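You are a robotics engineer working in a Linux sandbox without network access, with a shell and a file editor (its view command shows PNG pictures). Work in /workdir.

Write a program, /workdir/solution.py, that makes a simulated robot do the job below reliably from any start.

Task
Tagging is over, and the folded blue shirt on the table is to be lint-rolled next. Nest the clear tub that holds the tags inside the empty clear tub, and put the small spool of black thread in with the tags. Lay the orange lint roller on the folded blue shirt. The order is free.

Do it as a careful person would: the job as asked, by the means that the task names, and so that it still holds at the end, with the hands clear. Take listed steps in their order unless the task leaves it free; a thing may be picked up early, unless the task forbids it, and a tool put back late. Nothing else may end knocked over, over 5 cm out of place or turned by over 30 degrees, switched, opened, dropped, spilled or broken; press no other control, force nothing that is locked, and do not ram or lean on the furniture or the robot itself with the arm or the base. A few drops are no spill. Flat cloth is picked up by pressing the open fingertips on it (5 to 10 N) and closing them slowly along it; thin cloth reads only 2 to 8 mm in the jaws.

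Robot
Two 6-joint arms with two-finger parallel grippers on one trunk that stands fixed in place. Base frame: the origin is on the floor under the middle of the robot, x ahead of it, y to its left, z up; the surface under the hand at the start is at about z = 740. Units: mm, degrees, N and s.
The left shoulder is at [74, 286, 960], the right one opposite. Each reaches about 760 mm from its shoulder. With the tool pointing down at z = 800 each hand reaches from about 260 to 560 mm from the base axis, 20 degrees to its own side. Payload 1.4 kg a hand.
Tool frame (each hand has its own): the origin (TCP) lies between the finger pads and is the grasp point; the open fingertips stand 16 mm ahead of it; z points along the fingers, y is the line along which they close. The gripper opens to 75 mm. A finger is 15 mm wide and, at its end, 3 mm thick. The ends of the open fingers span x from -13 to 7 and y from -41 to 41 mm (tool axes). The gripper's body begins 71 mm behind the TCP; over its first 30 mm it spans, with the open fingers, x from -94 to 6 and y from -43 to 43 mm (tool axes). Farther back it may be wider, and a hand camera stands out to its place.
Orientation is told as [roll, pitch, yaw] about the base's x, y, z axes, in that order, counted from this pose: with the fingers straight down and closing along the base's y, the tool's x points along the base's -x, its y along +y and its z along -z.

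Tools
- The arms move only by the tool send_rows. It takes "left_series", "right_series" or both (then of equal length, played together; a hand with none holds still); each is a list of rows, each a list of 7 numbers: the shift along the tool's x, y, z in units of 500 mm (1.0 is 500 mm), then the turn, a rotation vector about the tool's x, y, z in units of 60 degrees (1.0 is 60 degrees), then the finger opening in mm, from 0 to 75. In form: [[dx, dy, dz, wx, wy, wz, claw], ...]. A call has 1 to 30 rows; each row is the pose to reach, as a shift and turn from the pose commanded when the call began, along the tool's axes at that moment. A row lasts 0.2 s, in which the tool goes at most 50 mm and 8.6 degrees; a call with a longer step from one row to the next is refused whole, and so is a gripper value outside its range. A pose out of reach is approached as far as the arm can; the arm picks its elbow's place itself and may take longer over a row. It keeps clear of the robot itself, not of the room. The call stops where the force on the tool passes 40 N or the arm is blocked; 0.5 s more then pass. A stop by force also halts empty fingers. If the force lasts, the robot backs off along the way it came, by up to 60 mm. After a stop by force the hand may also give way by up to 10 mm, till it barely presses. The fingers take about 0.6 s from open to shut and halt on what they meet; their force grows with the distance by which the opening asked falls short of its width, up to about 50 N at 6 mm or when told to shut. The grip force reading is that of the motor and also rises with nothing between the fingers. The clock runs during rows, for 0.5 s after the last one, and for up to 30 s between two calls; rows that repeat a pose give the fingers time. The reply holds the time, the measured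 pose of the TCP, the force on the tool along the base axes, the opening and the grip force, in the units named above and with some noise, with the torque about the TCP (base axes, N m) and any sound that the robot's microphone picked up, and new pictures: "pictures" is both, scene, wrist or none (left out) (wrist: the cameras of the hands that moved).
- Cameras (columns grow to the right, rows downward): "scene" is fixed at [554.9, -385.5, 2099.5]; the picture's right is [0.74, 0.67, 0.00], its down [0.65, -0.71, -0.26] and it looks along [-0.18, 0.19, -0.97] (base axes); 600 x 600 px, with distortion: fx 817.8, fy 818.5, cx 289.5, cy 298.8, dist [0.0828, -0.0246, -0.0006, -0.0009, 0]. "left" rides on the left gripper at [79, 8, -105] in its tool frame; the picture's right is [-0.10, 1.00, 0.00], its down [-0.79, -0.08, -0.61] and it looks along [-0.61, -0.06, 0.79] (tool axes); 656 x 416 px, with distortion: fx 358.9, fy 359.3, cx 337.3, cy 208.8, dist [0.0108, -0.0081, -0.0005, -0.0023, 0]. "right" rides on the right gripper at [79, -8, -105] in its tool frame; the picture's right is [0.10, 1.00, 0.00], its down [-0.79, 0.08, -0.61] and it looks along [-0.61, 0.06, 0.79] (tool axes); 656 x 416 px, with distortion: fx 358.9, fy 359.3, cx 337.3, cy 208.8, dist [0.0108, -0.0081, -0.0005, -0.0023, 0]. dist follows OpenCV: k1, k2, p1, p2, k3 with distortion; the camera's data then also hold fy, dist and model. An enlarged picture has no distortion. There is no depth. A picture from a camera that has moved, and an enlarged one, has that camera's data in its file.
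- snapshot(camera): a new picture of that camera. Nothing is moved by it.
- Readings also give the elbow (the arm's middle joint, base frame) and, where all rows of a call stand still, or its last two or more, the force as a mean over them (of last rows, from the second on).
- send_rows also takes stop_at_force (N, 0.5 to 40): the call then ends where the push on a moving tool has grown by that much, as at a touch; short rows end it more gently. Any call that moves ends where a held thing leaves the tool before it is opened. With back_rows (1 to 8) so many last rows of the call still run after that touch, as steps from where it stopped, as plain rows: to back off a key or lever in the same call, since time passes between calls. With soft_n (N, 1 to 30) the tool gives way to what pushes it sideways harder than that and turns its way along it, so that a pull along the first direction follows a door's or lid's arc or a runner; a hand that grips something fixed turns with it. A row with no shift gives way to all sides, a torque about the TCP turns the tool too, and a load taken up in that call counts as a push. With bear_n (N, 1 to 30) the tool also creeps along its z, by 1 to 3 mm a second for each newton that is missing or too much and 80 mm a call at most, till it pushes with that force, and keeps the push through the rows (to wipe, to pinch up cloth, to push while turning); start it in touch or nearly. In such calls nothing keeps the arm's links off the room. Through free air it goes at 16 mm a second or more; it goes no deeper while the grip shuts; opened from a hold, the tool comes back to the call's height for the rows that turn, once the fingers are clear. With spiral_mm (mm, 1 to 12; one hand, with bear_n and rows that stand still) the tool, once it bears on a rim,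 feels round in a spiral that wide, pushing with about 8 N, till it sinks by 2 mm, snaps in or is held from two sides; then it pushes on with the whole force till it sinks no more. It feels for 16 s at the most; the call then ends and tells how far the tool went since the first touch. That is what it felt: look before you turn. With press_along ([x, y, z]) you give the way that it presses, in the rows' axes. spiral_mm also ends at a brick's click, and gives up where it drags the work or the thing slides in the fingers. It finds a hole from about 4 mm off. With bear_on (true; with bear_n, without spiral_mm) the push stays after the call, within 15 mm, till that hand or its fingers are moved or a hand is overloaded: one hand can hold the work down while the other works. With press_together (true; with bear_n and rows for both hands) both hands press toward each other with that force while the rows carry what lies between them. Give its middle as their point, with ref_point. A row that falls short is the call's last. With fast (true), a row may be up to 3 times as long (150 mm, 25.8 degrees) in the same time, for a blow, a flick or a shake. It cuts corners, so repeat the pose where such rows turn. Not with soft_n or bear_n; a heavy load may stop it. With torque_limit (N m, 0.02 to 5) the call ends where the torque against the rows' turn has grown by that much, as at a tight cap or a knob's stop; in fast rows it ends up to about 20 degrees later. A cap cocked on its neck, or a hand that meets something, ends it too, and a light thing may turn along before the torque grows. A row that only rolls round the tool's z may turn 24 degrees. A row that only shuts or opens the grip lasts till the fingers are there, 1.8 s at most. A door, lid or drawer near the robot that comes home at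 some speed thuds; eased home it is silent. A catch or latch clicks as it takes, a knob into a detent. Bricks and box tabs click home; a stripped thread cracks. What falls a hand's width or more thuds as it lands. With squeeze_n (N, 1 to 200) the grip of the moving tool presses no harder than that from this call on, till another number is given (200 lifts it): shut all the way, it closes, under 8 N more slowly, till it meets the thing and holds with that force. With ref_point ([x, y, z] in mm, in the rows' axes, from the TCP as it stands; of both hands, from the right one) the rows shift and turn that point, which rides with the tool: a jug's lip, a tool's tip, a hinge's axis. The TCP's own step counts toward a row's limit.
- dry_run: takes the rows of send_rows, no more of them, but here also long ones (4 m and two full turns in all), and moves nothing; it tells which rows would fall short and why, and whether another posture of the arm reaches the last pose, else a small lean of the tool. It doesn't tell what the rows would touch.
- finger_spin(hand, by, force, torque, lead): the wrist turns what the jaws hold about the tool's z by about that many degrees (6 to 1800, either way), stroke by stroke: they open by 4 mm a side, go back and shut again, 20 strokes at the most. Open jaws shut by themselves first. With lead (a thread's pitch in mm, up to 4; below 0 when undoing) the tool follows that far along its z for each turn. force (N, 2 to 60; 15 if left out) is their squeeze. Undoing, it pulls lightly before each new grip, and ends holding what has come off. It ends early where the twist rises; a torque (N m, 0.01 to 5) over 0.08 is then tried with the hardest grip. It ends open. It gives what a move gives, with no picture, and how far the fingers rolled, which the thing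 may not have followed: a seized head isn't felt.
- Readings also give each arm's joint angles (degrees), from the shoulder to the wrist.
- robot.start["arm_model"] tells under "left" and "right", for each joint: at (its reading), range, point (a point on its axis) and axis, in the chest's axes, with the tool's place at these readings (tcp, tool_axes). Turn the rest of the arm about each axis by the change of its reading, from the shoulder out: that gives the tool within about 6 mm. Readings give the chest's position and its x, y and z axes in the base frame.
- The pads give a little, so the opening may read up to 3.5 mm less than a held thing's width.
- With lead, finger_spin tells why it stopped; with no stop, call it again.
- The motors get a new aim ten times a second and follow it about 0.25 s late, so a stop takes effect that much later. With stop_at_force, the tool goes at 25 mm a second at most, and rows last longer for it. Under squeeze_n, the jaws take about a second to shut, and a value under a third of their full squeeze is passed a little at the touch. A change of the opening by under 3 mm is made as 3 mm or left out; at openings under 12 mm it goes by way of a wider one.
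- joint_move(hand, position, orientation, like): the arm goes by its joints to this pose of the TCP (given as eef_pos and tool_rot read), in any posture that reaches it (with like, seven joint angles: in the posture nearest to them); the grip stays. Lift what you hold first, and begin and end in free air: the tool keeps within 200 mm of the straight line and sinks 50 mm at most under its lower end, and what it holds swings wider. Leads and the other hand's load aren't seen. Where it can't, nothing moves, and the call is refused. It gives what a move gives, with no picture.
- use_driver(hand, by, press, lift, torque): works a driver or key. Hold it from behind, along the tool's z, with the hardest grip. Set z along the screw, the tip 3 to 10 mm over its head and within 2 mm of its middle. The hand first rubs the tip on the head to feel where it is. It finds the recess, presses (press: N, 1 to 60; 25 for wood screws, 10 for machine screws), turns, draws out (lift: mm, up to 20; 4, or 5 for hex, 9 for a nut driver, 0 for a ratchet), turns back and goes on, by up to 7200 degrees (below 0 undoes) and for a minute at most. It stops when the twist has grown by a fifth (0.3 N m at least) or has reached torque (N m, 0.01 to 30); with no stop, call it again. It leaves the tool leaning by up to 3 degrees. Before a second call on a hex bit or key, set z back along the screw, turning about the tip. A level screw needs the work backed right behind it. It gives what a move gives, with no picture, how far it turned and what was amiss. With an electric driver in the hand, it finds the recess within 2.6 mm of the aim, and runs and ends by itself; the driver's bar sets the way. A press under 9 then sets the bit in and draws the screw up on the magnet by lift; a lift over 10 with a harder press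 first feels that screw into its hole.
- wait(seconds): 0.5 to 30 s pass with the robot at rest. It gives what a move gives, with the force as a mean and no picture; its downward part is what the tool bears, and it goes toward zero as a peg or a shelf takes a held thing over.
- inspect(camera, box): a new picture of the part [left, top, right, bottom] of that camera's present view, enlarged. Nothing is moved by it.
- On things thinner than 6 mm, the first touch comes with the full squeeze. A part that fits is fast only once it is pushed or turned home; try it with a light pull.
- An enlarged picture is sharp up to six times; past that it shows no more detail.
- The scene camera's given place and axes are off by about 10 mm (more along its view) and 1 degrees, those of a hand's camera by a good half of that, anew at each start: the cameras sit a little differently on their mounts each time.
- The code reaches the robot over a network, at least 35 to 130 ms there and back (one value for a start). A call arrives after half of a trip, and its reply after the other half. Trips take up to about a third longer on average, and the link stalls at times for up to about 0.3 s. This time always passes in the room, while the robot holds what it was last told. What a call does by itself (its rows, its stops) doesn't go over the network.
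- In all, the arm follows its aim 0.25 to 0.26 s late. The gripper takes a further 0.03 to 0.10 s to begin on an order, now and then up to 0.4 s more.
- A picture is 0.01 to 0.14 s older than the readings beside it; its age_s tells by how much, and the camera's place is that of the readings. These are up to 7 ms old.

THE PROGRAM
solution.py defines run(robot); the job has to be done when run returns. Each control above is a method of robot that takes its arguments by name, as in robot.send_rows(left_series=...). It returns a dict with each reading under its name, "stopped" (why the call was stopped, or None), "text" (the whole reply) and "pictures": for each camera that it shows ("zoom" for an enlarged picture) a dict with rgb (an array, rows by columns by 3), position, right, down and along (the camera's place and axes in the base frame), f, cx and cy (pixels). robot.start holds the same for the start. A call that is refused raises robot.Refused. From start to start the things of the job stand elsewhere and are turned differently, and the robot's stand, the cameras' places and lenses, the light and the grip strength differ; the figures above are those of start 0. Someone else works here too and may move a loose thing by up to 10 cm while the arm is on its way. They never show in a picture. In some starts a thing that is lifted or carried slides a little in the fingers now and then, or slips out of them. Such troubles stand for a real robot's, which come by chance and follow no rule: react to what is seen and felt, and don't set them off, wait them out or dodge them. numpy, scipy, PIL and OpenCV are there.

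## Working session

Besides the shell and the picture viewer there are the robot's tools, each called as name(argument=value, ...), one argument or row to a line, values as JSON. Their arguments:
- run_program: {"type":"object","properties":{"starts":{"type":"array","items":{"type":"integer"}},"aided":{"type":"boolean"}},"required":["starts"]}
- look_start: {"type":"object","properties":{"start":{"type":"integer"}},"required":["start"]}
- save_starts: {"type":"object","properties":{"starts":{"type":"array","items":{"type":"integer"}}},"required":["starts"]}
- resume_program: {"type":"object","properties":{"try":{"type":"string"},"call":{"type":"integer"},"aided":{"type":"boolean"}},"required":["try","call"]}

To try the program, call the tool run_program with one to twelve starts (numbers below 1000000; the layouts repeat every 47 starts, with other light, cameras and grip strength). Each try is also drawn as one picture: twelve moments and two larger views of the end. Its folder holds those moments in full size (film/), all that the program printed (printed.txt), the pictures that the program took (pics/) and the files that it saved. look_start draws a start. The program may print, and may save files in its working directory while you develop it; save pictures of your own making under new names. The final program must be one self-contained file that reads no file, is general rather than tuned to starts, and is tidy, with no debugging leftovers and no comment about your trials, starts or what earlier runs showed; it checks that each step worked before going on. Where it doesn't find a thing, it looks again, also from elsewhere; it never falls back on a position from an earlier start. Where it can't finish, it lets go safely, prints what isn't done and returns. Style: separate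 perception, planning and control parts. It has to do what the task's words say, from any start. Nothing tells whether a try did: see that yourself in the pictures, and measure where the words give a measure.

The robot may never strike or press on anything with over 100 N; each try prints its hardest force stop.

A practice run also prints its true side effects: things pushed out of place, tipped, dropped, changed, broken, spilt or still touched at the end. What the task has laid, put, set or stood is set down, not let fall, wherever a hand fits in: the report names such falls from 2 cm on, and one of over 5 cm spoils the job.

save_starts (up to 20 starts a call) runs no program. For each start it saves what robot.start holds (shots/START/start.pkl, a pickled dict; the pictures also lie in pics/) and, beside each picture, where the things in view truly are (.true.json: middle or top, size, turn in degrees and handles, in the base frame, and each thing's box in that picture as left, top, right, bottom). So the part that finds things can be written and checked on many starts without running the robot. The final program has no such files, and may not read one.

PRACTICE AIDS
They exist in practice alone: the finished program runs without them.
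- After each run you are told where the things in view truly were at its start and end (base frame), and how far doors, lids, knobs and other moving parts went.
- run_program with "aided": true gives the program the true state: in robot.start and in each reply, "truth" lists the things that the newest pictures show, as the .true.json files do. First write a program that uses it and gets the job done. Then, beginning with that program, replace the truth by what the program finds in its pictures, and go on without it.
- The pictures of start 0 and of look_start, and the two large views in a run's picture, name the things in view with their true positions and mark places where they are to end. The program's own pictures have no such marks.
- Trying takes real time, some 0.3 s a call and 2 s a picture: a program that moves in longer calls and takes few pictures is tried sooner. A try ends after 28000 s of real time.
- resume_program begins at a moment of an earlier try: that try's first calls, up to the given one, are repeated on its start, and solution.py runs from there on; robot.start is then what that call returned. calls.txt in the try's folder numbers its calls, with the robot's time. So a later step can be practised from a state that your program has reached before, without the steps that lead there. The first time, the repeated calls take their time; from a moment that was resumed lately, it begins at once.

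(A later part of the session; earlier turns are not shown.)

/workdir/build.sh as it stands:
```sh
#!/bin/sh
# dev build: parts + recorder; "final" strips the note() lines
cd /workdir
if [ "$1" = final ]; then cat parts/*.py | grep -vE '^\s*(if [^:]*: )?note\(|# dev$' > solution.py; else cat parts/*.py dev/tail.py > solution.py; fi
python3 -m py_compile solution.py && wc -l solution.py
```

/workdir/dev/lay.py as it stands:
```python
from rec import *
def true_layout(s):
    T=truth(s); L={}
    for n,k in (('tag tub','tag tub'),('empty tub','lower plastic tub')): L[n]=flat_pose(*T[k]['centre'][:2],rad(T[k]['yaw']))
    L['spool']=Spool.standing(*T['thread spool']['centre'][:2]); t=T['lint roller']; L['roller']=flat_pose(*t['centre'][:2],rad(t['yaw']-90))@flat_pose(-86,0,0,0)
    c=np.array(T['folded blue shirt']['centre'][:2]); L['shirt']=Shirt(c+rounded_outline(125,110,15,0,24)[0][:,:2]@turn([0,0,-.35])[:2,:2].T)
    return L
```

```bash
cd /workdir; cat parts/50_plan.py
```

```text
# ======================================================================================
# Planning: room for the hand
# ======================================================================================

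@dataclass
class Block:
    """A prism on a rounded rectangle (half x, half y, corner radius); with a `wall` it is hollow."""
    pose: np.ndarray
    outline: tuple
    height: float
    wall: float = np.inf

    def distances(self, points):
        """How far the points lie beside the block, and how far above its top."""
        local = transform(inverse(self.pose), points)
        beside = rounded_distance(local[..., 0], local[..., 1], *self.outline)
        return np.maximum(beside, -beside - self.wall), local[..., 2] - self.height


def clearance(points, blocks):
    return min((np.maximum(*block.distances(points)).min() for block in blocks), default=np.inf)


def tub_blocks(pose):
    return [Block(pose, Tub.FLANGE_OUT[:3], Tub.HEIGHT, 12.0)]


def spool_blocks(pose):
    radius, top = (Spool.RADIUS, Spool.HALF) if Spool.stands(pose) else (24.0, Spool.RADIUS)
    return [Block(make_pose(position=pose[:3, 3]), (radius,) * 3, top)]


def roller_blocks(pose):
    parts = ((23.0, (47.0, 59.0, 20.0), 47.0), (110.0, (40.0, 15.0, 2.0), 47.0), (171.0, (22.0, 15.0, 8.0), 30.0))
    return [Block(pose @ flat_pose(x, 0.0, 0.0, 0.0), outline, height) for x, outline, height in parts]


def platform_blocks(base):
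    return [Block(base @ flat_pose(*Platform.MIDDLE, 0.0, 0.0), (*Platform.HALF, 1.0), Platform.TOP)]


BLOCKS = {"tag tub": tub_blocks, "empty tub": tub_blocks, "spool": spool_blocks, "roller": roller_blocks}


def blocks_of(layout, names):
    return [block for name in names if name in layout and name in BLOCKS for block in BLOCKS[name](layout[name])]


def cargo_of(layout, name):
    """The things that go along when this one is moved."""
    return {"spool"} if name == "tag tub" and "spool" in layout and spool_is_with_tags(layout) else set()


HAND_BULK = np.vstack([lattice((50, 25), (43, 21.5), (15, 15)) + [-44, 0, -86],
                       lattice((50, 50), (52, 52), (20, 20)) + [-44, 0, -145],
                       lattice((14, 14), (22, 22), (15, 15)) + [79, 0, -105],
                       lattice((12, 12), (15, 15), (0, 1)) + [38, 0, -96]])


def finger_points(opening):
    return np.vstack([line for side in (-1, 1) for line in finger_lines(opening, side)])


def stand_off(tools):
    """Where the hand takes its last look before a grasp, and where it goes back to after letting go."""
    return drawn_back(tools, 60.0)


# ======================================================================================
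# Planning: how each thing is held and where it may go
# ======================================================================================

@dataclass
class Grasp:
    tool: np.ndarray        # the tool's pose in the thing's own frame
    width: float            # of what lies between the pads
    cost: float = 0.0
    slack: float = 9.0      # a wider gap than this allows means that the fingers have caught something else

    def opening(self):
        return self.width + 24.0

    def holds_at(self, gap):
        return gap > max(1.2, self.width - 9.0)


def tool_pose(position, yaw=0.0, tilt=0.0, lean=0.0, pad=(0.0, 0.0)):
    """A tool pose with the pads' point (x, z) at `position`; `lean` turns about the closing line, `tilt` slants it."""
    rotation = turn([0.0, 0.0, yaw]) @ FINGERS_DOWN @ turn([tilt, 0.0, 0.0]) @ turn([0.0, lean, 0.0])
    return make_pose(rotation, position - rotation @ [pad[0], 0.0, pad[1]])


def lowest_pad_point(lean):
    return FINGER_PAD[np.argmax(FINGER_PAD @ [-np.sin(lean), np.cos(lean)])]


LEANS = rad(np.arange(-40, 41, 8))


def tub_grasps(pose):
    """One wall is pinched across its flange and its ledge, which keeps the tub from swinging in the fingers.

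    What lies in a leaning tub has slid to its low end, so a pinch toward the high end costs more.
    """
    slant, depth, grasps = rad(13), 19.0, []
    long_walls = [(side, along, 60.3, 58.0, abs(along) / 15) for side in (-90, 90) for along in (0, -15, 15, -30, 30)]
    short_walls = [(side, 0, 87.3, 31.0, 3.0) for side in (0, 180)]
    for (side, along, out, straight, cost), way, lean in itertools.product(long_walls + short_walls, (1, -1), LEANS):
        tips = np.array([along, out - depth * np.sin(slant), Tub.HEIGHT - depth * np.cos(slant)])
        tool = tool_pose(tips, (1 - way) * np.pi / 2, way * slant, lean, lowest_pad_point(lean))
        fingers = transform(tool, finger_points(0.0))
        if np.abs(fingers[fingers[:, 2] < Tub.HEIGHT + 4.0, 0]).max() < straight:
            wall = flat_pose(0.0, 0.0, rad(side), 0.0)
            uphill = max(along * (pose @ wall)[2, 0], 0.0)
            grasps.append(Grasp(wall @ tool, 5.5, cost + (lean / rad(20)) ** 2 + uphill, 2.5))
    return grasps


def spool_grasps(pose):
    if Spool.stands(pose):
        return [Grasp(tool_pose(5.0 * UP, yaw, 0.0, lean, (-3.0, 1.0)), 2 * Spool.RADIUS, (lean / rad(25)) ** 2)
                for yaw, lean in itertools.product(rad(np.arange(0, 360, 15)), LEANS)]
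    from_table = inverse(Spool.lying(0.0, 0.0, 0.0, 0.0))
    return [Grasp(from_table @ tool_pose(4.0 * UP, quarter * np.pi / 2, 0.0, lean, lowest_pad_point(lean)),
                  2 * (Spool.HALF if quarter % 2 else Spool.RADIUS), (lean / rad(20)) ** 2 + 2.0 * (quarter % 2))
            for quarter, lean in itertools.product(range(4), LEANS)]


def roller_grasps(_):
    """By the handle if the arm reaches it, else by the fork's band; never by the sticky roll."""
    grasps, yaws = [], (0.0, np.pi)
    for x, yaw, tilt, lean, depth in itertools.product((94.0, 104.0, 114.0, 124.0), yaws, rad(np.arange(-55, 56, 11)),
                                                       rad(np.arange(-48, 49, 12)), (8.0, 0.0)):
        cost = (tilt / rad(35)) ** 2 + (lean / rad(30)) ** 2 + (x - 94.0) / 20 + (8.0 - depth) / 8
        grasp = Grasp(tool_pose(Roller.on_axis(x, 0.0), yaw, tilt, lean, (-4.0, -depth)), 26.0, cost)
        fingers = transform(grasp.tool, finger_points(grasp.width))
        if fingers[fingers[:, 2] < 50.0, 0].min() > Roller.NECK:
            grasps.append(grasp)
    for index, side, yaw, lean in itertools.product((3, 4, 5, 6), (1, -1), yaws, rad(np.arange(-48, 49, 8))):
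        before, at, after = Roller.FORK[index - 1:index + 2] * [1, side]
        tool = tool_pose([*at, 23.0], yaw + np.arctan2(*(after - before)[::-1]), 0.0, lean, lowest_pad_point(lean))
        grasp = Grasp(tool, 5.0, 5.0 + (lean / rad(30)) ** 2)
        fingers = transform(tool, finger_points(grasp.opening()))
        if np.hypot(fingers[:, 0], fingers[:, 2] - Roller.RADIUS).min() > Roller.RADIUS + 4.0:
            grasps.append(grasp)
    return grasps


GRASPS = {"tag tub": tub_grasps, "empty tub": tub_grasps, "spool": spool_grasps, "roller": roller_grasps}


def resting_pose(name, pose):
    """The thing's pose when it rests at the origin in the way it does now."""
    if name != "spool":
        return np.eye(4)
    return Spool.standing(0.0, 0.0, 0.0) if Spool.stands(pose) else Spool.lying(0.0, 0.0, 0.0, 0.0)


def spool_goals(layout):
    rest = resting_pose("spool", layout["spool"])
    return [(layout["tag tub"] @ flat_pose(x, y, yaw, Tub.TAGS_Z) @ rest, (x / 10) ** 2 + (y / 20) ** 2)
            for x, y, _ in lattice((14, 14), (36, 18), (0, 1)) for yaw in rad(np.arange(0, 360, 15))]


def tub_goals(layout):
    """Just above the seat, where the outer fingertip comes to the lower tub's rim."""
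    return [(layout["empty tub"] @ flat_pose(0.0, 0.0, yaw, Tub.NESTED_RISE + 4.5), 0.0) for yaw in (0.0, np.pi)]


def roller_goals(layout):
    shirt, goals = layout["shirt"], []
    for (x, y, _), yaw in itertools.product(lattice((30, 10), (30, 10), (0, 1)), rad(np.arange(0, 360, 10))):
        pose = flat_pose(*(shirt.middle() + [x, y]), yaw, Shirt.TOP) @ flat_pose(-Roller.MIDDLE, 0.0, 0.0, 0.0)
        depth = shirt.depth_of(transform(pose, Roller.FEET)).min()
        if depth > 12.0:
            goals.append((pose, (max(40.0 - depth, 0.0) / 10) ** 2 + (np.hypot(x, y) / 20) ** 2))
    return goals


def table_goals(name, pose, target, is_bare):
    """Places on the bare table, between the thing and its target, to rest it for another grasp."""
    middle, rest, goals = 0.6 * pose[:2, 3] + 0.4 * target, resting_pose(name, pose), []
    for (x, y, _), yaw in itertools.product(lattice((160, 40), (160, 40), (0, 1)), rad(np.arange(0, 360, 30))):
        goal = flat_pose(*(middle + [x, y]), yaw) @ rest
        if is_bare(transform(goal, BODIES[name])).all():
            goals.append((goal, (np.hypot(x, y) / 80) ** 2))
    return goals


def nearby_goals(name, home, platform, is_bare):
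    """Places clear of the platform that the thing can be slid to; if at all possible it stays near its home."""
    goals = []
    for x, y, degrees in lattice((88, 4), (88, 4), (25, 12.5)):
        goal = stepped(home, np.array([x, y, 0.0, 0.0, 0.0, rad(degrees)]))
        body = transform(goal, BODIES[name])
        if 9.0 < (room := clearance(body, platform)) < 35.0 and is_bare(body).mean() > 0.8:
            shift = np.hypot(x, y)
            goals.append((goal, shift / 40 + max(shift - 43.5, 0.0) + (max(24.0 - room, 0.0) / 6) ** 2))
    return goals


# ======================================================================================
# Planning: moving a thing
# ======================================================================================

@dataclass
class Plan:
    hand: str
    grasp: Grasp
    goal: np.ndarray        # the thing's pose when set down
    path: list              # the tool's poses from above the start to above the goal


class Planner:
    """Chooses hand, grasp, goal and path for one thing among the others."""

    PLATFORM_ROOM = 5.0

    def __init__(self, calibration, layout, name, target, least_margin=3.0):
        self.calibration, self.name, self.least_margin = calibration, name, least_margin
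        cargo = cargo_of(layout, name)
        self.cargo, self.target = blocks_of(layout, cargo), blocks_of(layout, [target])
        self.others = blocks_of(layout, set(layout) - {name, target} - cargo)
        self.platform = platform_blocks(calibration.base())

    def is_caught(self, pose):
        """Whether the thing, lying there, is too near the platform to be lifted."""
        return clearance(transform(pose, BODIES[self.name]), self.platform) < self.PLATFORM_ROOM

    def _reach_cost(self, hand, tools):
        """Grows toward the arm's limits; infinite where the tool can't come to these poses and leave them."""
        lifted = tools.copy()
        lifted[..., 2, 3] += 75.0 if self.target else 52.0
        margin = self.calibration.margin(hand, [tools, lifted, stand_off(tools)]).min(axis=0)
        return np.where(margin > self.least_margin, (np.maximum(18.0 - margin, 0.0) / 8) ** 2, np.inf)

    def _hand_fits(self, grasp, thing, cargo=()):
        """Whether the open hand can come straight to its grasp of the thing and touch nothing on the way."""
        tool = thing @ grasp.tool
        tools = np.linspace(tool, stand_off(tool), 4)
        fingers, bulk = placed(tools, finger_points(grasp.opening())), placed(tools, HAND_BULK)
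        around = self.others + self.platform
        return (fingers[..., 2].min() > TABLE_Z + 3.0 and bulk[..., 2].min() > TABLE_Z + 18.0
                and clearance(bulk, BLOCKS[self.name](thing) + self.target + self.others) > 14.0
                and clearance(bulk, self.platform) > 19.0
                and clearance(fingers, around) > 9.0 and clearance(fingers, [*self.target, *cargo]) > 3.5)

    def hover(self, hand, tool):
        """A pose over the tool's stand-off that is high enough to swing to, or None."""
        near = stand_off(tool)
        lowest = transform(near, np.vstack([HAND_BULK, finger_points(WIDE_OPEN)]))[:, 2].min()
        inward = unit(np.append(self.calibration.kinematics[hand].base - near[:2, 3], 0.0))
        poses = np.array([shifted(near, max(TABLE_Z + 120.0 - lowest, 20.0) * UP + distance * inward)
                          for distance in (0.0, 25.0, 50.0, 80.0, -30.0)])
        margins = self.calibration.margin(hand, poses)
        return poses[np.argmax(np.minimum(margins, 15.0))] if margins.max() > self.least_margin else None

    def _lifts(self, points):
        """For the points of hand and load at each step of a way: how high it takes to clear what lies near.

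        The roller goes higher than the rest, as its roll may droop.
        """
        floor = TABLE_Z + (52.0 if self.name == "roller" else 32.0)
        lifts = np.maximum(floor - points[..., 2].min(axis=1), np.linspace(0.0, 25.0, len(points)))
        for blocks, berth in ((self.others, 35.0), (self.target, 90.0)):
            for beside, above in (block.distances(points) for block in blocks):
                lifts = np.maximum(lifts, np.where(beside < berth, 25.0 - above, 0.0).max(axis=1))
        return maximum_filter1d(lifts, 3, mode="nearest")

    def _keeps_off_platform(self, tools, grasp):
        """Whether hand and load have room on this way; the load may come no nearer than it is at either end."""
        rooms = [clearance(load, self.platform) for load in placed(tools @ inverse(grasp.tool), BODIES[self.name])]
        return (min(rooms) > min(20.0, rooms[0], rooms[-1]) - 1.5
                and clearance(placed(tools, HAND_BULK), self.platform) > 19.0)

    def _path(self, hand, grasp, start, goal):
        """Tool poses that carry the thing no higher than it takes, in a bow round the platform if need be; or None."""
        for bow in (0.0, 50.0, 100.0):
            things = np.array([start] + legs(start, goal, 22.0, rad(6.0)))
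            things[:, 0, 3] += bow * np.sin(np.linspace(0.0, np.pi, len(things)))
            tools = things @ grasp.tool
            lifts = self._lifts(np.concatenate([placed(things, BODIES[self.name]), placed(tools, HAND_BULK),
                                                placed(tools, finger_points(grasp.width))], axis=1))
            if lifts is None:
                break
            tools[:, 2, 3] += lifts
            if self._keeps_off_platform(tools, grasp):
                steady = np.abs(np.diff(self.calibration.kinematics[hand].solve(tools)[0], axis=0)).max() < rad(40)
                in_reach = self.calibration.margin(hand, tools).min() > self.least_margin - 1.0
                return list(tools) if steady and in_reach else None
        return None

    def lookout(self, hand, grasp, tool, view, camera, points):
        """A way from the tool's pose, up and aside, to where its camera sees most of the points past the load."""
        def merit(shift):
            seen = view.sees(view.project(points, shifted(camera, shift)))
            return seen.mean() - np.linalg.norm(shift[:2]) / 700.0

        load, above = np.vstack([HAND_BULK, transform(inverse(grasp.tool), BODIES[self.name])]), raised(tool, 12.0)
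        for shift in sorted(lattice((150, 30), (150, 30), (0, 1)) + 12.0 * UP, key=merit, reverse=True):
            way = np.linspace(above, shifted(tool, shift), 5)
            if (self.calibration.margin(hand, way).min() > self.least_margin and self._keeps_off_platform(way, grasp)
                    and clearance(placed(way, load), self.others) > 20.0
                    and clearance(transform(way[-1], load), self.platform) > 20.0):
                return [above, way[-1]] if shift[:2].any() else []
        return []

    def _goal_costs(self, hand, grasp, start, goals):
        poses, costs = np.array([pose for pose, _ in goals]), np.array([cost for _, cost in goals])
        return self._reach_cost(hand, poses @ grasp.tool) + costs + (angles_to(poses, start) / rad(120)) ** 2

    def free(self, goals):
        """Those goals at which the thing keeps off the others and the platform."""
        return [(pose, cost) for pose, cost in goals
                if clearance(transform(pose, BODIES[self.name]), self.others) > 10.0 and not self.is_caught(pose)]

    def delivery(self, hand, grasp, start, goals):
        """The best plan that brings the thing, held by this grasp, to one of the goals; or None."""
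        costs = self._goal_costs(hand, grasp, start, goals) if goals else np.zeros(0)
        for index in np.argsort(costs)[:min(25, np.isfinite(costs).sum())]:
            goal = goals[index][0]
            path = self._hand_fits(grasp, goal) and self._path(hand, grasp, start, goal)
            if path and self.hover(hand, goal @ grasp.tool) is not None:
                return Plan(hand, grasp, goal, path)
        return None

    def plans(self, start, goals):
        """Ways to bring the thing from where it rests to one of the goals, the best first."""
        grasps, goals = GRASPS[self.name](start), self.free(goals)
        options, tools = [], start @ np.array([grasp.tool for grasp in grasps])
        for hand in HANDS if goals else ():
            costs = self._reach_cost(hand, tools) + [grasp.cost for grasp in grasps]
            likely = np.argsort(costs)[:np.isfinite(costs).sum()]
            fitting = (index for index in likely if self._hand_fits(grasps[index], start, self.cargo))
            for index in itertools.islice(fitting, 200):
                options.append((costs[index] + self._goal_costs(hand, grasps[index], start, goals).min(), hand, index))
        for cost, hand, index in sorted(options):
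            if np.isfinite(cost) and self.hover(hand, tools[index]) is not None:
                plan = self.delivery(hand, grasps[index], start, goals)
                if plan:
                    plan.cost = cost  # dev
                    yield plan


class SlidePlanner(Planner):
    """Plans ways on which the thing stays on the table."""

    def _lifts(self, points):
        return np.full(len(points), -1.0) if clearance(points, self.others) > 4.0 else None
```

```bash
cd /workdir; cat parts/70_job.py
```

```text
# ======================================================================================
# Control: moving one thing
# ======================================================================================

@dataclass(frozen=True)
class Step:
    words: str
    thing: str
    target: str
    goals: object       # from the layout to the poses the thing may end in, each with a cost
    test: object        # from the layout to whether the step is done

    def can_be_judged(self, layout):
        return self.thing in layout and self.target in layout

    def is_done(self, layout):
        return self.can_be_judged(layout) and self.test(layout)


STEPS = (Step("put the spool in with the tags", "spool", "tag tub", spool_goals, spool_is_with_tags),
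         Step("nest the tag tub in the empty tub", "tag tub", "empty tub", tub_goals, tubs_are_nested),
         Step("lay the lint roller on the shirt", "roller", "shirt", roller_goals, roller_is_on_shirt))
SQUEEZE = {"spool": 20.0, "tag tub": 35.0, "empty tub": 35.0, "roller": 200.0}


def attempt(action, *arguments):
    """Runs the action; tells whether it went through without trouble."""
    try:
        action(*arguments)
    except Trouble as trouble:
        print(f"Trouble: {trouble}.")
        note("TROUBLE", str(trouble))
        return False
    return True


class Move:
    """One try at a step: fetch the thing, carry it, set it down, and leave the hand empty and parked."""

    def __init__(self, job, step, thing):
        self.job, self.step, self.thing, self.layout = job, step, thing, job.layout
        self.arm = self.plan = self.start = self.grasp = None
        self.relay = self.holding = self.low = False

    def _planner(self, **options):
        target = None if self.relay else self.step.target
        return Planner(self.job.calibration, self.layout, self.thing, target, **options)

    def _bare_table(self, room):
        return self.job.scene.bare_table(room, transform(self.start, BODIES[self.thing]))

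    def _table_goals(self):
        target = self.layout[self.step.target]
        middle = target.middle() if isinstance(target, Shirt) else target[:2, 3]
        return table_goals(self.thing, self.start, middle, self._bare_table(14.0))

    def _plans(self):
        """Direct plans first; then plans that rest the thing where a direct plan exists."""
        self.relay = False
        direct, goals = self._planner(), self.step.goals(self.layout)
        yield from direct.plans(self.start, goals)
        self.relay = True
        for plan in itertools.islice(self._planner().plans(self.start, self._table_goals()), 30):
            if next(direct.plans(plan.goal, goals), None):
                yield plan

    def _look(self):
        """A tub in the fingers hides too much of the table for the arm to learn from the view."""
        hidden = "tub" in self.thing and self.arm.opening == 0.0
        return self.arm.look(None if hidden else self.job.scene.table, bodies_of(self.layout))

    def _is_in_place(self, views, name):
        """Whether the first view that shows the thing has it where the layout does; if not, the layout is mended."""
        before = self.layout[name]
        for view in views:
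            pose = confirm(view, name, self.layout)
            if pose is not None:
                self.layout[name] = pose
                return True
            found = find_things(view, grid_around(before, 260.0), [name], {} if "tub" in name else self.layout)
            if name in found and gap_between(found[name], before)[0] < 140.0:
                if cargo_of(self.layout, name):
                    found.update(find_spool(view, grid_around(found[name], 120.0), found[name]))
                note("moved", name, found[name][:3, 3] - before[:3, 3])
                self.layout.update(found)
                return False
        if not self.job.doubt_is_settled(name):
            raise Trouble(f"the {name} isn't seen where it was")
        return True

    def _tool(self):
        """The tool's pose for the planned grasp of the thing as it lies."""
        return self.layout[self.thing] @ self.plan.grasp.tool

    def _choose(self):
        """Takes the best plan that hasn't failed before, and its arm."""
        self.start = self.layout[self.thing]
        self.plan = next((plan for plan in self._plans() if not self.job.has_failed(plan)), None)
        if self.plan is None:
            self.job.failed_plans.clear()
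            raise Trouble(f"no arm has a way to move the {self.thing}")
        note("plan", self.thing, self.plan.hand, type(self).__name__, self.relay, self.plan.cost, self.plan.grasp.width, "tilt", np.degrees(np.arccos(min(1, -self._tool()[2, 2]))), self._tool()[:3, 3], self.plan.goal[:3, 3], [pose[2, 3].round() for pose in self.plan.path[::3]])
        if self.arm is not self.job.arms[self.plan.hand]:
            self._leave()
            self.arm = self.job.arms[self.plan.hand]

    def _hover(self, pose):
        """Swings the hand to above its grasp of the thing at that pose."""
        self.arm.swing_to(self._planner().hover(self.plan.hand, pose @ self.plan.grasp.tool))

    def _can_be_followed(self):
        start, end = self._tool(), self.plan.goal @ self.plan.grasp.tool
        path = self.plan.path[::1 + len(self.plan.path) // 20] + self.plan.path[-1:]
        return self.arm.can_follow([stand_off(start), start, *path, end, stand_off(end)])

    def _line_up(self):
        """Goes to the stand-off, by sight; tells whether the thing still lies where the plan has it."""
        self.low = True
        for _ in range(3):
            self.arm.follow([stand_off(self._tool())], 25.0)
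            if not self._is_in_place([self._look()], self.thing):
                return False
            if is_near(self.arm.pose(), stand_off(self._tool()), 7.0, 3.0):
                break
        return True

    def _approach(self):
        """Brings the open hand just before the thing, planning anew whenever that has been moved."""
        for _ in range(10):
            self._rise()
            self._choose()
            if not attempt(self._hover, self.start):
                self.job.failed_plans.append(self.plan)
                continue
            view = self._look()
            if not self.arm.is_calibrated():
                self.job.calibrate(self.arm)
            elif self._is_in_place([view], self.thing):
                if not self._can_be_followed():
                    self.job.failed_plans.append(self.plan)
                elif self._line_up():
                    return
        raise Trouble(f"the hand doesn't get to the {self.thing}")

    def _check_grip(self):
        note("gap", self.arm.gap(), self.arm.reply[self.arm.hand + "_ft_force"])
        if not self.grasp.holds_at(self.arm.gap()):
            raise Trouble(f"the {self.thing} isn't in the fingers")

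    def _take(self):
        self.start, self.grasp = self.layout[self.thing], self.plan.grasp
        self.arm.set_fingers(self.grasp.opening())
        for back, step, within in ((35.0, 18.0, 4.0), (0.0, 12.0, 2.0)):
            aim = drawn_back(self._tool(), back)
            self.arm.move_to(aim, step, within)
            x, y, ahead = transform(inverse(self.arm.pose()), aim[:3, 3])
            if ahead > 6.0 or np.hypot(x, y) > 10.0:
                raise Trouble(f"something holds the hand off the {self.thing}")
        self.arm.set_fingers(0.0, squeeze_n=SQUEEZE[self.thing])
        self._check_grip()
        if self.arm.gap() > self.grasp.width + self.grasp.slack:
            raise Trouble(f"the fingers have caught more than they should of the {self.thing}")
        self.holding = True
        for name in cargo_of(self.layout, self.thing):
            del self.layout[name]

    def _load(self):
        """The pose of the thing in the fingers."""
        return self.arm.pose() @ inverse(self.grasp.tool)

    def _measure_load(self, view):
        """A small thing is taken to sit in the fingers as planned."""

    def _check_lift(self):
        """For a small thing the opening tells all."""

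    def _look_at_load(self):
        self.layout[self.thing] = self._load()
        view = self._look()
        self._measure_load(view)
        self.layout[self.thing] = self._load()
        block_body(view, transform(self._load(), BODIES[self.thing]))
        return view

    def _deliver(self, goals):
        """Carries the thing to above the best of the goals; gives that goal and the tool's pose over it."""
        for margin, grasp in itertools.product((1.5, -10.0), (self.grasp, self.plan.grasp)):
            planner = self._planner(least_margin=margin)
            plan = planner.delivery(self.arm.hand, grasp, self.arm.pose() @ inverse(grasp.tool), planner.free(goals))
            if plan is not None:
                self.grasp = grasp
                self.arm.follow(plan.path, 26.0)
                self._check_grip()
                return plan.goal, plan.path[-1]
        raise Trouble(f"the arm has no way on with the {self.thing}")

    def _glance_at(self, name):
        view = self.job.scene.glance(self.layout[name])
        block_body(view, transform(self._load(), BODIES[self.thing]))
        note("look", "scene", view=view)
        return view

    def _views_of_target(self, tool, view):
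        """Views of the target tub: from beside the tool's pose over it, then from back where the load came from."""
        target = self.step.target
        rim = transform(self.layout[target], Tub.EDGES.points)
        way = self._planner().lookout(self.arm.hand, self.grasp, tool, view, tool @ inverse(self.arm.mount()), rim)
        note("lookout", way and way[-1][:3, 3] - tool[:3, 3])
        if way and self.arm.can_follow(way):
            self.arm.follow(way, 26.0)
        yield self._look_at_load()
        yield self._glance_at(target)
        self._deliver([(self.start, 0.0)])
        yield self._glance_at(target)

    def _carry(self, view):
        """Brings the load, which the view shows, over its goal, following a tub that has been moved; gives the goal."""
        target = self.step.target
        if self.relay or target == "shirt":
            return self._deliver([(self.plan.goal, 0.0)] if self.relay else self.step.goals(self.layout))[0]
        for _ in range(3):
            goal, tool = self._deliver(self.step.goals(self.layout))
            goal_in_target = inverse(self.layout[target]) @ goal
            if self._is_in_place(self._views_of_target(tool, view), target):
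                others = [(pose, cost + 5.0) for pose, cost in self.step.goals(self.layout)]
                return self._deliver([(self.layout[target] @ goal_in_target, 0.0)] + others)[0]
        raise Trouble(f"the {target} doesn't stay in place")

    def _come_down(self, tool):
        for _ in range(2):
            self.arm.follow([raised(tool, -2.0)], 9.0)
            note("down", step_between(tool, self.arm.pose())[:3], self.arm.gap(), self.arm.reply[self.arm.hand + "_ft_force"])
            if self.arm.pose()[2, 3] < tool[2, 3] + 2.0:
                break

    def _lower_to(self, goal):
        tool = goal @ self.grasp.tool
        self.arm.move_to(raised(tool, min(self.arm.pose()[2, 3] - tool[2, 3], 42.0)), 16.0, 2.5)
        self._come_down(tool)

    def _set_down(self, goal):
        self._lower_to(goal)
        self.holding = False

    def _transport(self):
        self.arm.follow([raised(self._tool(), 32.0)], 12.0)
        self._check_grip()
        view = self._look_at_load()
        self._check_lift()
        self._set_down(self._carry(view))

    def _rise(self):
        """Draws the hand back along its fingers and up into free air."""
        if self.low:
            tool = self.arm.pose()
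            self.arm.follow([stand_off(tool)], 16.0)
            hover = self._planner().hover(self.arm.hand, tool)
            self.arm.opening = WIDE_OPEN
            self.arm.follow([raised(stand_off(tool), 20.0) if hover is None else hover], 30.0)
            self.low = False

    def _put_aside(self):
        """Sets down what the hand still holds: where it came from, or else on bare table."""
        self.relay = True
        goals = [(self.start, 0.0)] + [(pose, cost + 5.0) for pose, cost in self._table_goals()]
        self._set_down(self._deliver(goals)[0])

    def _lower_in_place(self):
        self.arm.lower(transform(self._load(), BODIES[self.thing])[:, 2].min() - TABLE_Z)

    def _let_go(self):
        for action in (self._put_aside, self._lower_in_place):
            if self.holding and self.grasp.holds_at(self.arm.gap()):
                attempt(action)
        if self.low and self.arm.opening == 0.0:
            self.layout[self.thing] = self._load()
            attempt(self.arm.set_fingers, max(self.grasp.opening(), min(self.arm.gap() + 15.0, WIDE_OPEN)))

    def _leave(self):
        if self.arm is not None:
            for action in (self._rise, self.arm.park):
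                attempt(action)

    def run(self):
        try:
            self._approach()
            self._take()
            self._transport()
        except Trouble:
            self.job.failed_plans += [self.plan] if self.plan else []
            raise
        finally:
            self._let_go()
            self._leave()


class Nesting(Move):
    """A tub is large enough for its slant in the fingers to matter, and may catch on the other's rim."""

    def __init__(self, job, step, thing):
        super().__init__(job, step, thing)
        self.scouts = set()

    def _choose(self):
        """Each arm first looks at the goal with its hand empty, to learn its own error there."""
        super()._choose()
        if not self.relay and self.arm not in self.scouts and gap_between(self.start, self.plan.goal)[0] > 100.0:
            self.scouts.add(self.arm)
            if attempt(self._hover, self.plan.goal):
                view = self._look()
                if self.arm.is_calibrated():
                    self._is_in_place([view], self.step.target)
                self._choose()

    def _measure_load(self, view):
        """Mends the grasp by what the view shows of the tub; tells whether it shows it well."""
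        fit = Tub.fit_held(view, self._load(), self.arm.pose())
        change = inverse(self.plan.grasp.tool) @ inverse(fit.pose) @ self.arm.pose()  # dev
        note("held", change[:3, 3], np.degrees(turn_vector(change[:3, :3])), fit.share, fit.in_view)
        if fit.share > 0.36:
            self.grasp = Grasp(inverse(fit.pose) @ self.arm.pose(), self.grasp.width)
        return fit.share > 0.36

    def _check_lift(self):
        """A tub that has swung far in the fingers at once is put back before it falls."""
        if not is_near(self.grasp.tool, self.plan.grasp.tool, 20.0, 18.0):
            self.grasp = self.plan.grasp
            super()._set_down(self.start)
            raise Trouble(f"the {self.thing} hangs badly in the fingers")

    def _is_seated(self, goal):
        note("seated", step_between(goal, self._load())[:3], np.degrees(tilt_of(self._load())))
        return self._load()[2, 3] < goal[2, 3] + 4.5 and tilt_of(self._load()) < rad(5.0)

    def _set_down(self, goal):
        for tries_left in () if self.relay else (2, 1, 0):
            self._look_at_load()
            self._lower_to(goal)
            if (self._measure_load(self._look()) or not tries_left) and self._is_seated(goal):
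                self.holding = False
                return
            self.arm.follow([raised(self.arm.pose(), 45.0)], 12.0)
            self._check_grip()
            self.grasp = self.plan.grasp
            view = self._look_at_load()
            if not tries_left:
                raise Trouble(f"the {self.thing} doesn't go into its seat")
            goal = self._carry(view)
        super()._set_down(goal)


class Laying(Move):
    """The roller may droop in the fingers. If its roll lands early, the grip is eased so that it can level out."""

    def _lower_to(self, goal):
        tool = goal @ self.grasp.tool
        for height in (45.0, 30.0, 20.0, 10.0, 2.0):
            aim = raised(tool, min(self.arm.pose()[2, 3] - tool[2, 3], height))
            self.arm.follow([aim], 9.0)
            note("lay", height, step_between(aim, self.arm.pose())[:3], self.arm.reply[self.arm.hand + "_ft_force"])
            if not is_near(self.arm.pose(), aim, 6.0, 3.0):
                self.arm.set_fingers(0.0, squeeze_n=5.0)
                break
        self._come_down(tool)


class Slide(Move):
    """Draws a thing along the table, out from under the robot's platform."""

    def _planner(self, **options):
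        return SlidePlanner(self.job.calibration, self.layout, self.thing, None, **options)

    def _plans(self):
        planner, home = self._planner(), self.job.homes.setdefault(self.thing, self.start)
        return planner.plans(self.start, nearby_goals(self.thing, home, planner.platform, self._bare_table(0.0)))

    def _transport(self):
        """The thing lags in the fingers, so the last bit is slid by sight."""
        self.holding = False
        self.arm.follow(self.plan.path, 10.0)
        for _ in range(3):
            self._check_grip()
            self.layout[self.thing] = self._load()
            pose = confirm(self._look(), self.thing, self.layout)
            if pose is None or is_near(pose, self.plan.goal, 2.0, 1.5):
                break
            self.arm.move_to(self.plan.goal @ inverse(pose) @ self.arm.pose(), 6.0, 2.0)


# ======================================================================================
# Control: the job
# ======================================================================================

class Job:
    """Surveys the table, makes a move that is still needed, and surveys again till all is seen to be done."""

    TRIES = 9

    def __init__(self, robot):
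        self.robot = robot
        self.calibration = Calibration({hand: Kinematics(robot.start, hand) for hand in HANDS})
        self.arms = {hand: Arm(robot, hand, self.calibration) for hand in HANDS}
        self.scene = SceneCamera(robot)
        self.layout, self.doubted, self.homes, self.failed_plans = {}, {}, {}, []

    def has_failed(self, plan):
        return any(plan.hand == failed.hand and is_near(plan.path[0], failed.path[0], 10.0, 7.0)
                   for failed in self.failed_plans)

    def doubt_is_settled(self, name):
        """Whether a hand failed to see the thing here before, and a survey has shown it here again since."""
        before, self.doubted[name] = self.doubted.get(name), self.layout[name]
        return before is not None and gap_between(before, self.layout[name])[0] < 8.0

    def _views_from_above(self, arm):
        """Views from poses that together cover the table on the arm's side."""
        is_bare = self.scene.bare_table(0.0)
        for bearing, distance in itertools.product(rad([-10, -45, 25]), (260.0, 400.0)):
            yaw = arm.side * bearing
            position = np.append(arm.kinematics.base + distance * np.array([np.cos(yaw), np.sin(yaw)]), 930.0)
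            pose = self.calibration.base() @ tool_pose(position, yaw)
            if is_bare(pose[:3, 3] + lattice((120, 20), (120, 20), (0, 1))).mean() > 0.25 and attempt(arm.swing_to, pose):
                yield arm.look(self.scene.table, bodies_of(self.layout))

    def calibrate(self, arm):
        if not any(arm.is_calibrated() for _ in self._views_from_above(arm)):
            raise Trouble(f"the {arm.hand} hand's camera finds no part of the table that it knows")

    def _missing(self):
        return [name for name in THINGS if name not in self.layout]

    def _search_with(self, arm):
        views = self._views_from_above(arm)
        while self._missing() and (view := next(views, None)):
            area = grid_around(shifted(view.pose, 180.0 * unit(view.pose[:3, 2] * [1, 1, 0])), 300.0)
            self.layout.update(find_things(view, area, self._missing(), self.layout))
        attempt(arm.park)

    def survey(self):
        """Finds the things anew: with the scene camera, twice if need be, and then with the hands' cameras."""
        for arm in self.arms.values():
            attempt(arm.park)
        before, self.layout = self.layout, self.scene.survey(self.layout)
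        if self.scene.base is not None and self.calibration.seen_base is None:
            self.calibration.anchor(self.scene.base)
        for hand, arm in self.arms.items():
            if not before and not arm.is_calibrated():
                arm.place(View(self.robot.start["pictures"][hand]), self.robot.start, self.scene.table, bodies_of(self.layout))
        if self._missing():
            self.layout = {**self.layout, **self.scene.survey(before)}
        for hand in reversed(HANDS):
            self._search_with(self.arms[hand])
        note("layout", {name: pose.middle() if name == "shirt" else (inverse(self.calibration.base()) @ pose)[:3, 3] for name, pose in self.layout.items()}, [step.is_done(self.layout) for step in STEPS], view=self.scene.view, layout=self.layout)

    def undone(self):
        return [step for step in STEPS if not step.is_done(self.layout)]

    def _next_move(self, step):
        for name in (step.thing, step.target):
            if name in BODIES and Planner(self.calibration, self.layout, name, None).is_caught(self.layout[name]):
                return Slide(self, step, name)
        return {"spool": Move, "tag tub": Nesting, "roller": Laying}[step.thing](self, step, step.thing)

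    def run(self):
        tries = dict.fromkeys(STEPS, 0)
        while True:
            self.survey()
            steps = [step for step in self.undone() if step.can_be_judged(self.layout) and tries[step] < self.TRIES]
            if not steps:
                return
            step = min(steps, key=lambda step: tries[step] // 3)
            tries[step] += 1
            attempt(self._next_move(step).run)


def run(robot):
    job = Job(robot)
    try:
        job.run()
    except robot.Refused as refusal:
        print(f"The robot refused a call: {refusal}")
    for step in job.undone():
        print(f"Not done, or not seen to be done: {step.words}.")
    if not job.undone():
        print("The job is done.")
```

```bash
cd /workdir; cat dev/t81.py; cat dev/t82.py; cat dev/exp_slip.py; cat dev/tail.py
```

```text
# Monte Carlo: does a plan exist after a thing was moved or dropped?
from lay import *
from scipy.optimize import minimize
from multiprocessing import Pool
def rest(pose,lower):
    """sinks a tub by small turns and shifts to a local minimum of its middle's height"""
    mid=flat_pose(0,0,0,12.); p=Tub.rested(pose[None],lower[None])[0]; r=np.random.default_rng(0)
    for it in range(60):
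        P=stepped(np.tile(p@mid,(60,1,1)),r.normal(size=(60,6))*[1,1,0,.03,.03,.004])@inverse(mid); P=Tub.rested(P,np.tile(lower,(60,1,1)))
        z=(P@mid)[:,2,3]+0.35*np.linalg.norm((P@mid-p@mid)[:,:2,3],axis=1); k=np.argmin(z)
        if z[k]<(p@mid)[2,3] and tilt_of(P[k])<rad(35): p=P[k]
    return p
def verdict(C,L,S):
    start=L[S.thing]
    for n in (S.thing,S.target):
        if n in BODIES and Planner(C,L,n,None).is_caught(L[n]): return 'slide'
    P=Planner(C,L,S.thing,S.target); goals=S.goals(L)
    if next(P.plans(start,goals),None): return 'ok'
    t=L[S.target]; t=t.middle() if S.target=='shirt' else t[:2,3]
    bare=lambda x:(L['shirt'].depth_of(x)<-14)&(x[:,0]>200)&(x[:,0]<750)
    first=False
    for plan in itertools.islice(Planner(C,L,S.thing,None).plans(start,table_goals(S.thing,start,t,bare)),30):
        first=True
        if next(P.plans(plan.goal,goals),None): return 'relay'
    return 'NO2' if first else 'NOPICK'
def one(s):
    st=load(s); C=Calibration({h:Kinematics(st,h) for h in HANDS}); L0=true_layout(s); r=np.random.default_rng(s+int(sys.argv[1])); out=[]
    def free(L,n): return clearance(transform(L[n],BODIES[n]),blocks_of(L,set(L)-{n}-cargo_of(L,n)))>0
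    def moved(n,far,yaw):
        while True:
            a,d=r.uniform(0,6.28),r.uniform(.5,1)*far; L=dict(L0); L[n]=stepped(L0[n],np.array([d*np.cos(a),d*np.sin(a),0,0,0,r.uniform(-yaw,yaw)]))
            if free(L,n) and not Planner(C,L,n,None).is_caught(L[n]): return L
    for kind in sys.argv[2:]:
        if kind in ('spool','roller','tag'): n=kind.replace('tag','tag tub'); L=moved(n,100,.3); S=[x for x in STEPS if x.thing==n][0]
        elif kind=='lying':
            S=STEPS[0]
            while True:
                L=dict(L0); p=blend(L0['spool'],L0['tag tub'],r.uniform(0,.8))[:2,3]+r.normal(size=2)*25; L['spool']=Spool.lying(*p,r.uniform(0,3.14))
                if free(L,'spool') and not is_inside(L['spool'],L['tag tub']): break
        else:
            S=STEPS[1]; L=dict(L0); e=L0['empty tub']; e=min((e,e@flat_pose(0,0,np.pi,0)),key=lambda g:gap_between(g,L0['tag tub'])[1])
            L['tag tub']=rest(blend(e,L0['tag tub'],r.uniform(15,150)/gap_between(e,L0['tag tub'])[0]),e); L['spool']=L['tag tub']@Spool.lying(r.uniform(-25,25),r.uniform(-50,50),r.uniform(0,3),8.)
        v=verdict(C,L,S); out.append((kind,v,s,L))
    return out
if __name__=='__main__':
    R=sum(Pool(2).map(one,range(40),1),[]); import collections
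    print(sorted(collections.Counter((k,v) for k,v,_,_ in R).items())); pickle.dump([x for x in R if x[1][0]=='N'],open('noplan.pkl','wb'))
    for k,v,s,L in R:
        n={'lying':'spool','tag':'tag tub','heap':'tag tub'}.get(k,k)
        if v[0]=='N': print(k,v,s,L[n][:3,3].round(),'yaw %.0f tilt %.0f'%(np.degrees(yaw_of(L[n])),np.degrees(tilt_of(L[n]))),'room %.0f'%clearance(transform(L[n],BODIES[n]),blocks_of(L,set(L)-{n}-cargo_of(L,n))))
from lay import *
import collections
for k,v,s,L in pickle.load(open('noplan.pkl','rb')):
    n={'lying':'spool','tag':'tag tub','heap':'tag tub'}.get(k,k); S=[x for x in STEPS if x.thing==n][0]
    st=load(s); C=Calibration({h:Kinematics(st,h) for h in HANDS}); P=Planner(C,L,n,S.target); start=L[n]; grasps=GRASPS[n](start); c=collections.Counter(); T=start@np.array([g.tool for g in grasps])
    for h in HANDS:
        for g,cost in zip(grasps,P._reach_cost(h,T)):
            if np.isfinite(cost): c[h,'fits' if not P._hand_fits(g,start) else 'hover' if P.hover(h,start@g.tool) is None else 'later']+=1
    print(k,s,dict(c),[round(float(C.margin(h,T).max())) for h in HANDS],{m:round(float(clearance(transform(start,BODIES[n]),blocks_of(L,[m])))) for m in BODIES if m!=n})

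# EXPERIMENT: lets go of each thing once on the way
_deliver0, _slipped = Move._deliver, set()
def _deliver_slip(self, goals):
    if self.thing in _slipped:
        return _deliver0(self, goals)
    _slipped.add(self.thing)
    rng = np.random.default_rng(int(abs(self.start[0, 3] * 1000)))
    share = {"spool": rng.uniform(0.15, 0.85), "tag tub": rng.uniform(0.35, 0.95), "roller": rng.uniform(0.1, 0.7)}[self.thing]
    follow = self.arm.follow
    def cut(path, step):
        self.arm.follow = follow
        follow(path[:1 + int(share * len(path))], step)
        note("SLIP", self.thing, share, self._load()[:3, 3])
        self.arm.set_fingers(min(self.arm.gap() + 25.0, 75.0)); self.job.robot.wait(seconds=1.0)
        self.holding = False; self.arm.opening = 0.0
        raise Trouble("test slip")
    self.arm.follow = cut
    return _deliver0(self, goals)
Move._deliver = _deliver_slip


# ---- development only ----
import pickle as _pickle, time as _time, traceback as _traceback
_LOG = []; _ROBOT = [None]; _OUT = [None]
def _fmt(x):
    if isinstance(x, (float, np.floating)): return '%.2f' % x if abs(x) < 3 else '%.1f' % x
    if isinstance(x, np.ndarray): return '[' + ' '.join('%.1f' % v for v in x.ravel()) + ']'
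    if isinstance(x, (list, tuple)): return '(' + ' '.join(_fmt(v) for v in x) + ')'
    if isinstance(x, dict): return '{' + ', '.join(f'{k}: {_fmt(v)}' for k, v in x.items()) + '}'
    return str(x)
def note(*a, view=None, layout=None, seen=None):
    n = len(_ROBOT[0].calls) if _ROBOT[0] else 0
    print(f'@{n}', *[_fmt(x) for x in a], file=_OUT[0], flush=True)
    if view is not None and _ROBOT[0]:
        _LOG.append(dict(n=n, kind=a[0], rgb=cv2.imencode('.png', view.rgb)[1], pose=view.pose, seen=seen, read_pose=view.read_pose, focal=view.focal, centre=view.centre, dist=view.dist,
                         blocked=cv2.imencode('.png', view.blocked)[1], cast=np.median(np.log(view.rgb[::16, ::16] + 8.0) - view.log_rgb[::16, ::16], axis=(0, 1)),
                         layout=layout and {k: getattr(v, 'outline', v) for k, v in layout.items()}))
class _Rec:
    def __init__(s, r): s.r = r; s.start = r.start; s.Refused = r.Refused; s.calls = []
    def __getattr__(s, n):
        def f(**k):
            out = getattr(s.r, n)(**k)
            s.calls.append((n, k, {key: v for key, v in out.items() if key != 'pictures'})); return out
        return f
_run = run
def run(robot):
    _ROBOT[0] = rec = _Rec(robot); t = _time.time(); _OUT[0] = open('log.txt', 'w')
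    try: _run(rec)
    except Exception: print(_traceback.format_exc())
    finally:
        print('real %.0f s, cpu %.0f s' % (_time.time() - t, _time.process_time())); _pickle.dump((rec.start, rec.calls, _LOG), open('rec.pkl', 'wb'))
```

```bash
cd /workdir; ./build.sh final; grep -n "note(\|# dev\|open(\|pickle" solution.py; python3 -m pyflakes solution.py 2>&1 | head; awk 'length>120' solution.py | wc -l
```

```text
2522 solution.py
python3.13: No module named pyflakes
20
```

run_program(
  starts=[34,35,36],
)

```text
start 34: the program ran to its end; ended at 189 s after 131 calls; force stops 0; side effects: none; picture: runs/022_start34/film.png
truly, at the start (base frame, mm): tag tub middle [475.0, -102.0, 765.0], turned -77.0 degrees; lower plastic tub top [472.0, 145.0, 742.0], turned 24.0 degrees; thread spool middle [330.0, -153.0, 761.0], turned 179.0 degrees; tag tub top [475.0, -102.0, 742.0], turned -77.0 degrees; lint roller middle [496.0, -260.0, 763.0], turned -91.0 degrees; folded blue shirt middle [453.0, -481.0, 742.0], its own corners [[560.0, -437.0, 741.0], [568.0, -489.0, 741.0], [534.0, -393.0, 742.0], [558.0, -538.0, 743.0]], 30% lying open; length of tag string middle [417.0, -121.0, 744.0]; tag string middle [425.0, -85.0, 746.0]; strung black hang tag middle [453.0, -107.0, 747.0], turned 8.0 degrees; bare black tag card middle [466.0, -116.0, 743.0], turned -77.0 degrees; strung brown hang tag middle [486.0, -100.0, 747.0], turned -172.0 degrees; bare black tag card middle [494.0, -110.0, 746.0], turned -78.0 degrees; shirt button middle [400.0, -489.0, 744.0], turned -81.0 degrees; bare black tag card middle [496.0, -109.0, 745.0], turned -75.0 degrees; tag string middle [518.0, -125.0, 748.0]; sticky roll middle [581.0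, -261.0, 763.0], turned to -5.9 degrees (shut 0.0, open 360.0)
truly, at the end (base frame, mm): tag tub middle [471.0, 144.0, 781.0], turned 24.0 degrees; lower plastic tub top [472.0, 146.0, 742.0], turned 24.0 degrees; thread spool middle [479.0, 144.0, 785.0], turned -81.0 degrees; tag tub top [471.0, 144.0, 758.0], turned 24.0 degrees; lint roller middle [465.0, -480.0, 766.0], turned -101.0 degrees; folded blue shirt middle [453.0, -481.0, 742.0], its own corners [[560.0, -437.0, 741.0], [568.0, -489.0, 741.0], [534.0, -393.0, 742.0], [558.0, -538.0, 743.0]], 30% lying open; shirt button middle [401.0, -490.0, 744.0], turned -81.0 degrees
truly, parts that move: sticky roll turns from 0 (shut) to 360 (open) degrees: -5.9 at the start, -45.1 to -5.9 on the way, -45.1 at the end; kitchen scale tare button slides from 0 (shut) to 2 (open) mm: -0 at the start, -0 to -0 on the way, -0 at the end
The job is done.

start 35: the program ran to its end; ended at 208 s after 147 calls; force stops 0; side effects: none; picture: runs/022_start35/film.png
truly, at the start (base frame, mm): tag tub middle [405.0, -53.0, 765.0], turned 70.0 degrees; lower plastic tub top [418.0, 170.0, 742.0], turned -51.0 degrees; thread spool middle [257.0, -119.0, 761.0], turned -68.0 degrees; tag tub top [405.0, -53.0, 742.0], turned 70.0 degrees; lint roller middle [467.0, -240.0, 763.0], turned -90.0 degrees; folded blue shirt middle [403.0, -481.0, 742.0], its own corners [[510.0, -437.0, 741.0], [518.0, -489.0, 741.0], [484.0, -393.0, 742.0], [508.0, -538.0, 743.0]], 30% lying open; hank of tag string middle [350.0, -43.0, 753.0]; tag string middle [381.0, -11.0, 748.0]; bare black tag card middle [393.0, -37.0, 746.0], turned 69.0 degrees; bare black tag card middle [391.0, -36.0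, 745.0], turned 73.0 degrees; strung brown hang tag middle [394.0, -49.0, 747.0], turned -25.0 degrees; bare black tag card middle [420.0, -46.0, 743.0], turned 71.0 degrees; lower plastic tub middle [418.0, 170.0, 765.0], turned -51.0 degrees; strung black hang tag middle [426.0, -61.0, 747.0], turned 156.0 degrees; tag string middle [438.0, -94.0, 746.0]; length of tag string middle [464.0, -68.0, 744.0]
truly, at the end (base frame, mm): tag tub middle [415.0, 169.0, 781.0], turned 128.0 degrees; lower plastic tub top [415.0, 169.0, 742.0], turned -52.0 degrees; thread spool middle [411.0, 169.0, 785.0], turned -15.0 degrees; tag tub top [415.0, 169.0, 758.0], turned 128.0 degrees; lint roller middle [412.0, -484.0, 766.0], turned -99.0 degrees; folded blue shirt middle [403.0, -481.0, 742.0], its own corners [[510.0, -437.0, 741.0], [518.0, -489.0, 741.0], [485.0, -393.0, 742.0], [508.0, -538.0, 743.0]], 30% lying open; shirt button middle [351.0, -490.0, 744.0], turned -81.0 degrees; shirt button middle [447.0, -475.0, 746.0], turned -81.0 degrees; sticky roll middle [497.0, -498.0, 767.0], turned to 0.3 degrees (shut 0.0, open 360.0)
truly, parts that move: sticky roll turns from 0 (shut) to 360 (open) degrees: -5.9 at the start, -5.9 to 46.9 on the way, 0.3 at the end
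Trouble: the roller isn't seen where it was.
The job is done.

start 36: the program ran to its end; ended at 177 s after 133 calls; force stops 0; side effects: none; picture: runs/022_start36/film.png
truly, at the start (base frame, mm): tag tub middle [474.0, -73.0, 765.0], turned -73.0 degrees; lower plastic tub top [471.0, 125.0, 742.0], turned -169.0 degrees; thread spool middle [377.0, -292.0, 761.0], turned 13.0 degrees; tag tub top [474.0, -73.0, 742.0], turned -73.0 degrees; lint roller middle [530.0, -259.0, 763.0], turned -86.0 degrees; folded blue shirt middle [453.0, -481.0, 742.0], its own corners [[560.0, -437.0, 741.0], [568.0, -489.0, 741.0], [534.0, -393.0, 742.0], [558.0, -538.0, 743.0]], 30% lying open; length of tag string middle [418.0, -96.0, 744.0]; tag string middle [423.0, -59.0, 746.0]; strung black hang tag middle [452.0, -80.0, 747.0], turned 12.0 degrees; bare black tag card middle [466.0, -88.0, 743.0], turned -73.0 degrees; bare black tag card middle [472.0, -86.0, 745.0], turned -73.0 degrees; shirt button middle [400.0, -489.0, 744.0], turned -81.0 degrees; strung brown hang tag middle [485.0, -70.0, 747.0], turned -168.0 degrees; bare black tag card middle [494.0, -79.0, 746.0], turned -74.0 degrees; bare black tag card middle [495.0, -79.0, 745.0], turned -71.0 degrees; tag string middle [519.0, -93.0, 748.0]
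truly, at the end (base frame, mm): tag tub middle [469.0, 123.0, 781.0], turned 9.0 degrees; lower plastic tub top [470.0, 124.0, 742.0], turned -170.0 degrees; thread spool middle [465.0, 120.0, 785.0], turned 98.0 degrees; tag tub top [469.0, 123.0, 758.0], turned 9.0 degrees; lint roller middle [461.0, -480.0, 766.0], turned -100.0 degrees; folded blue shirt middle [453.0, -481.0, 742.0], its own corners [[560.0, -436.0, 741.0], [568.0, -489.0, 741.0], [534.0, -393.0, 742.0], [558.0, -537.0, 743.0]], 30% lying open; shirt button middle [401.0, -490.0, 744.0], turned -81.0 degrees; shirt button middle [497.0, -474.0, 746.0], turned -81.0 degrees; sticky roll middle [546.0, -495.0, 767.0], turned to -26.6 degrees (shut 0.0, open 360.0)
truly, parts that move: sticky roll turns from 0 (shut) to 360 (open) degrees: -5.9 at the start, -26.6 to -5.9 on the way, -26.6 at the end; kitchen scale tare button slides from 0 (shut) to 2 (open) mm: -0 at the start, -0 to -0 on the way, -0 at the end
The job is done.
```

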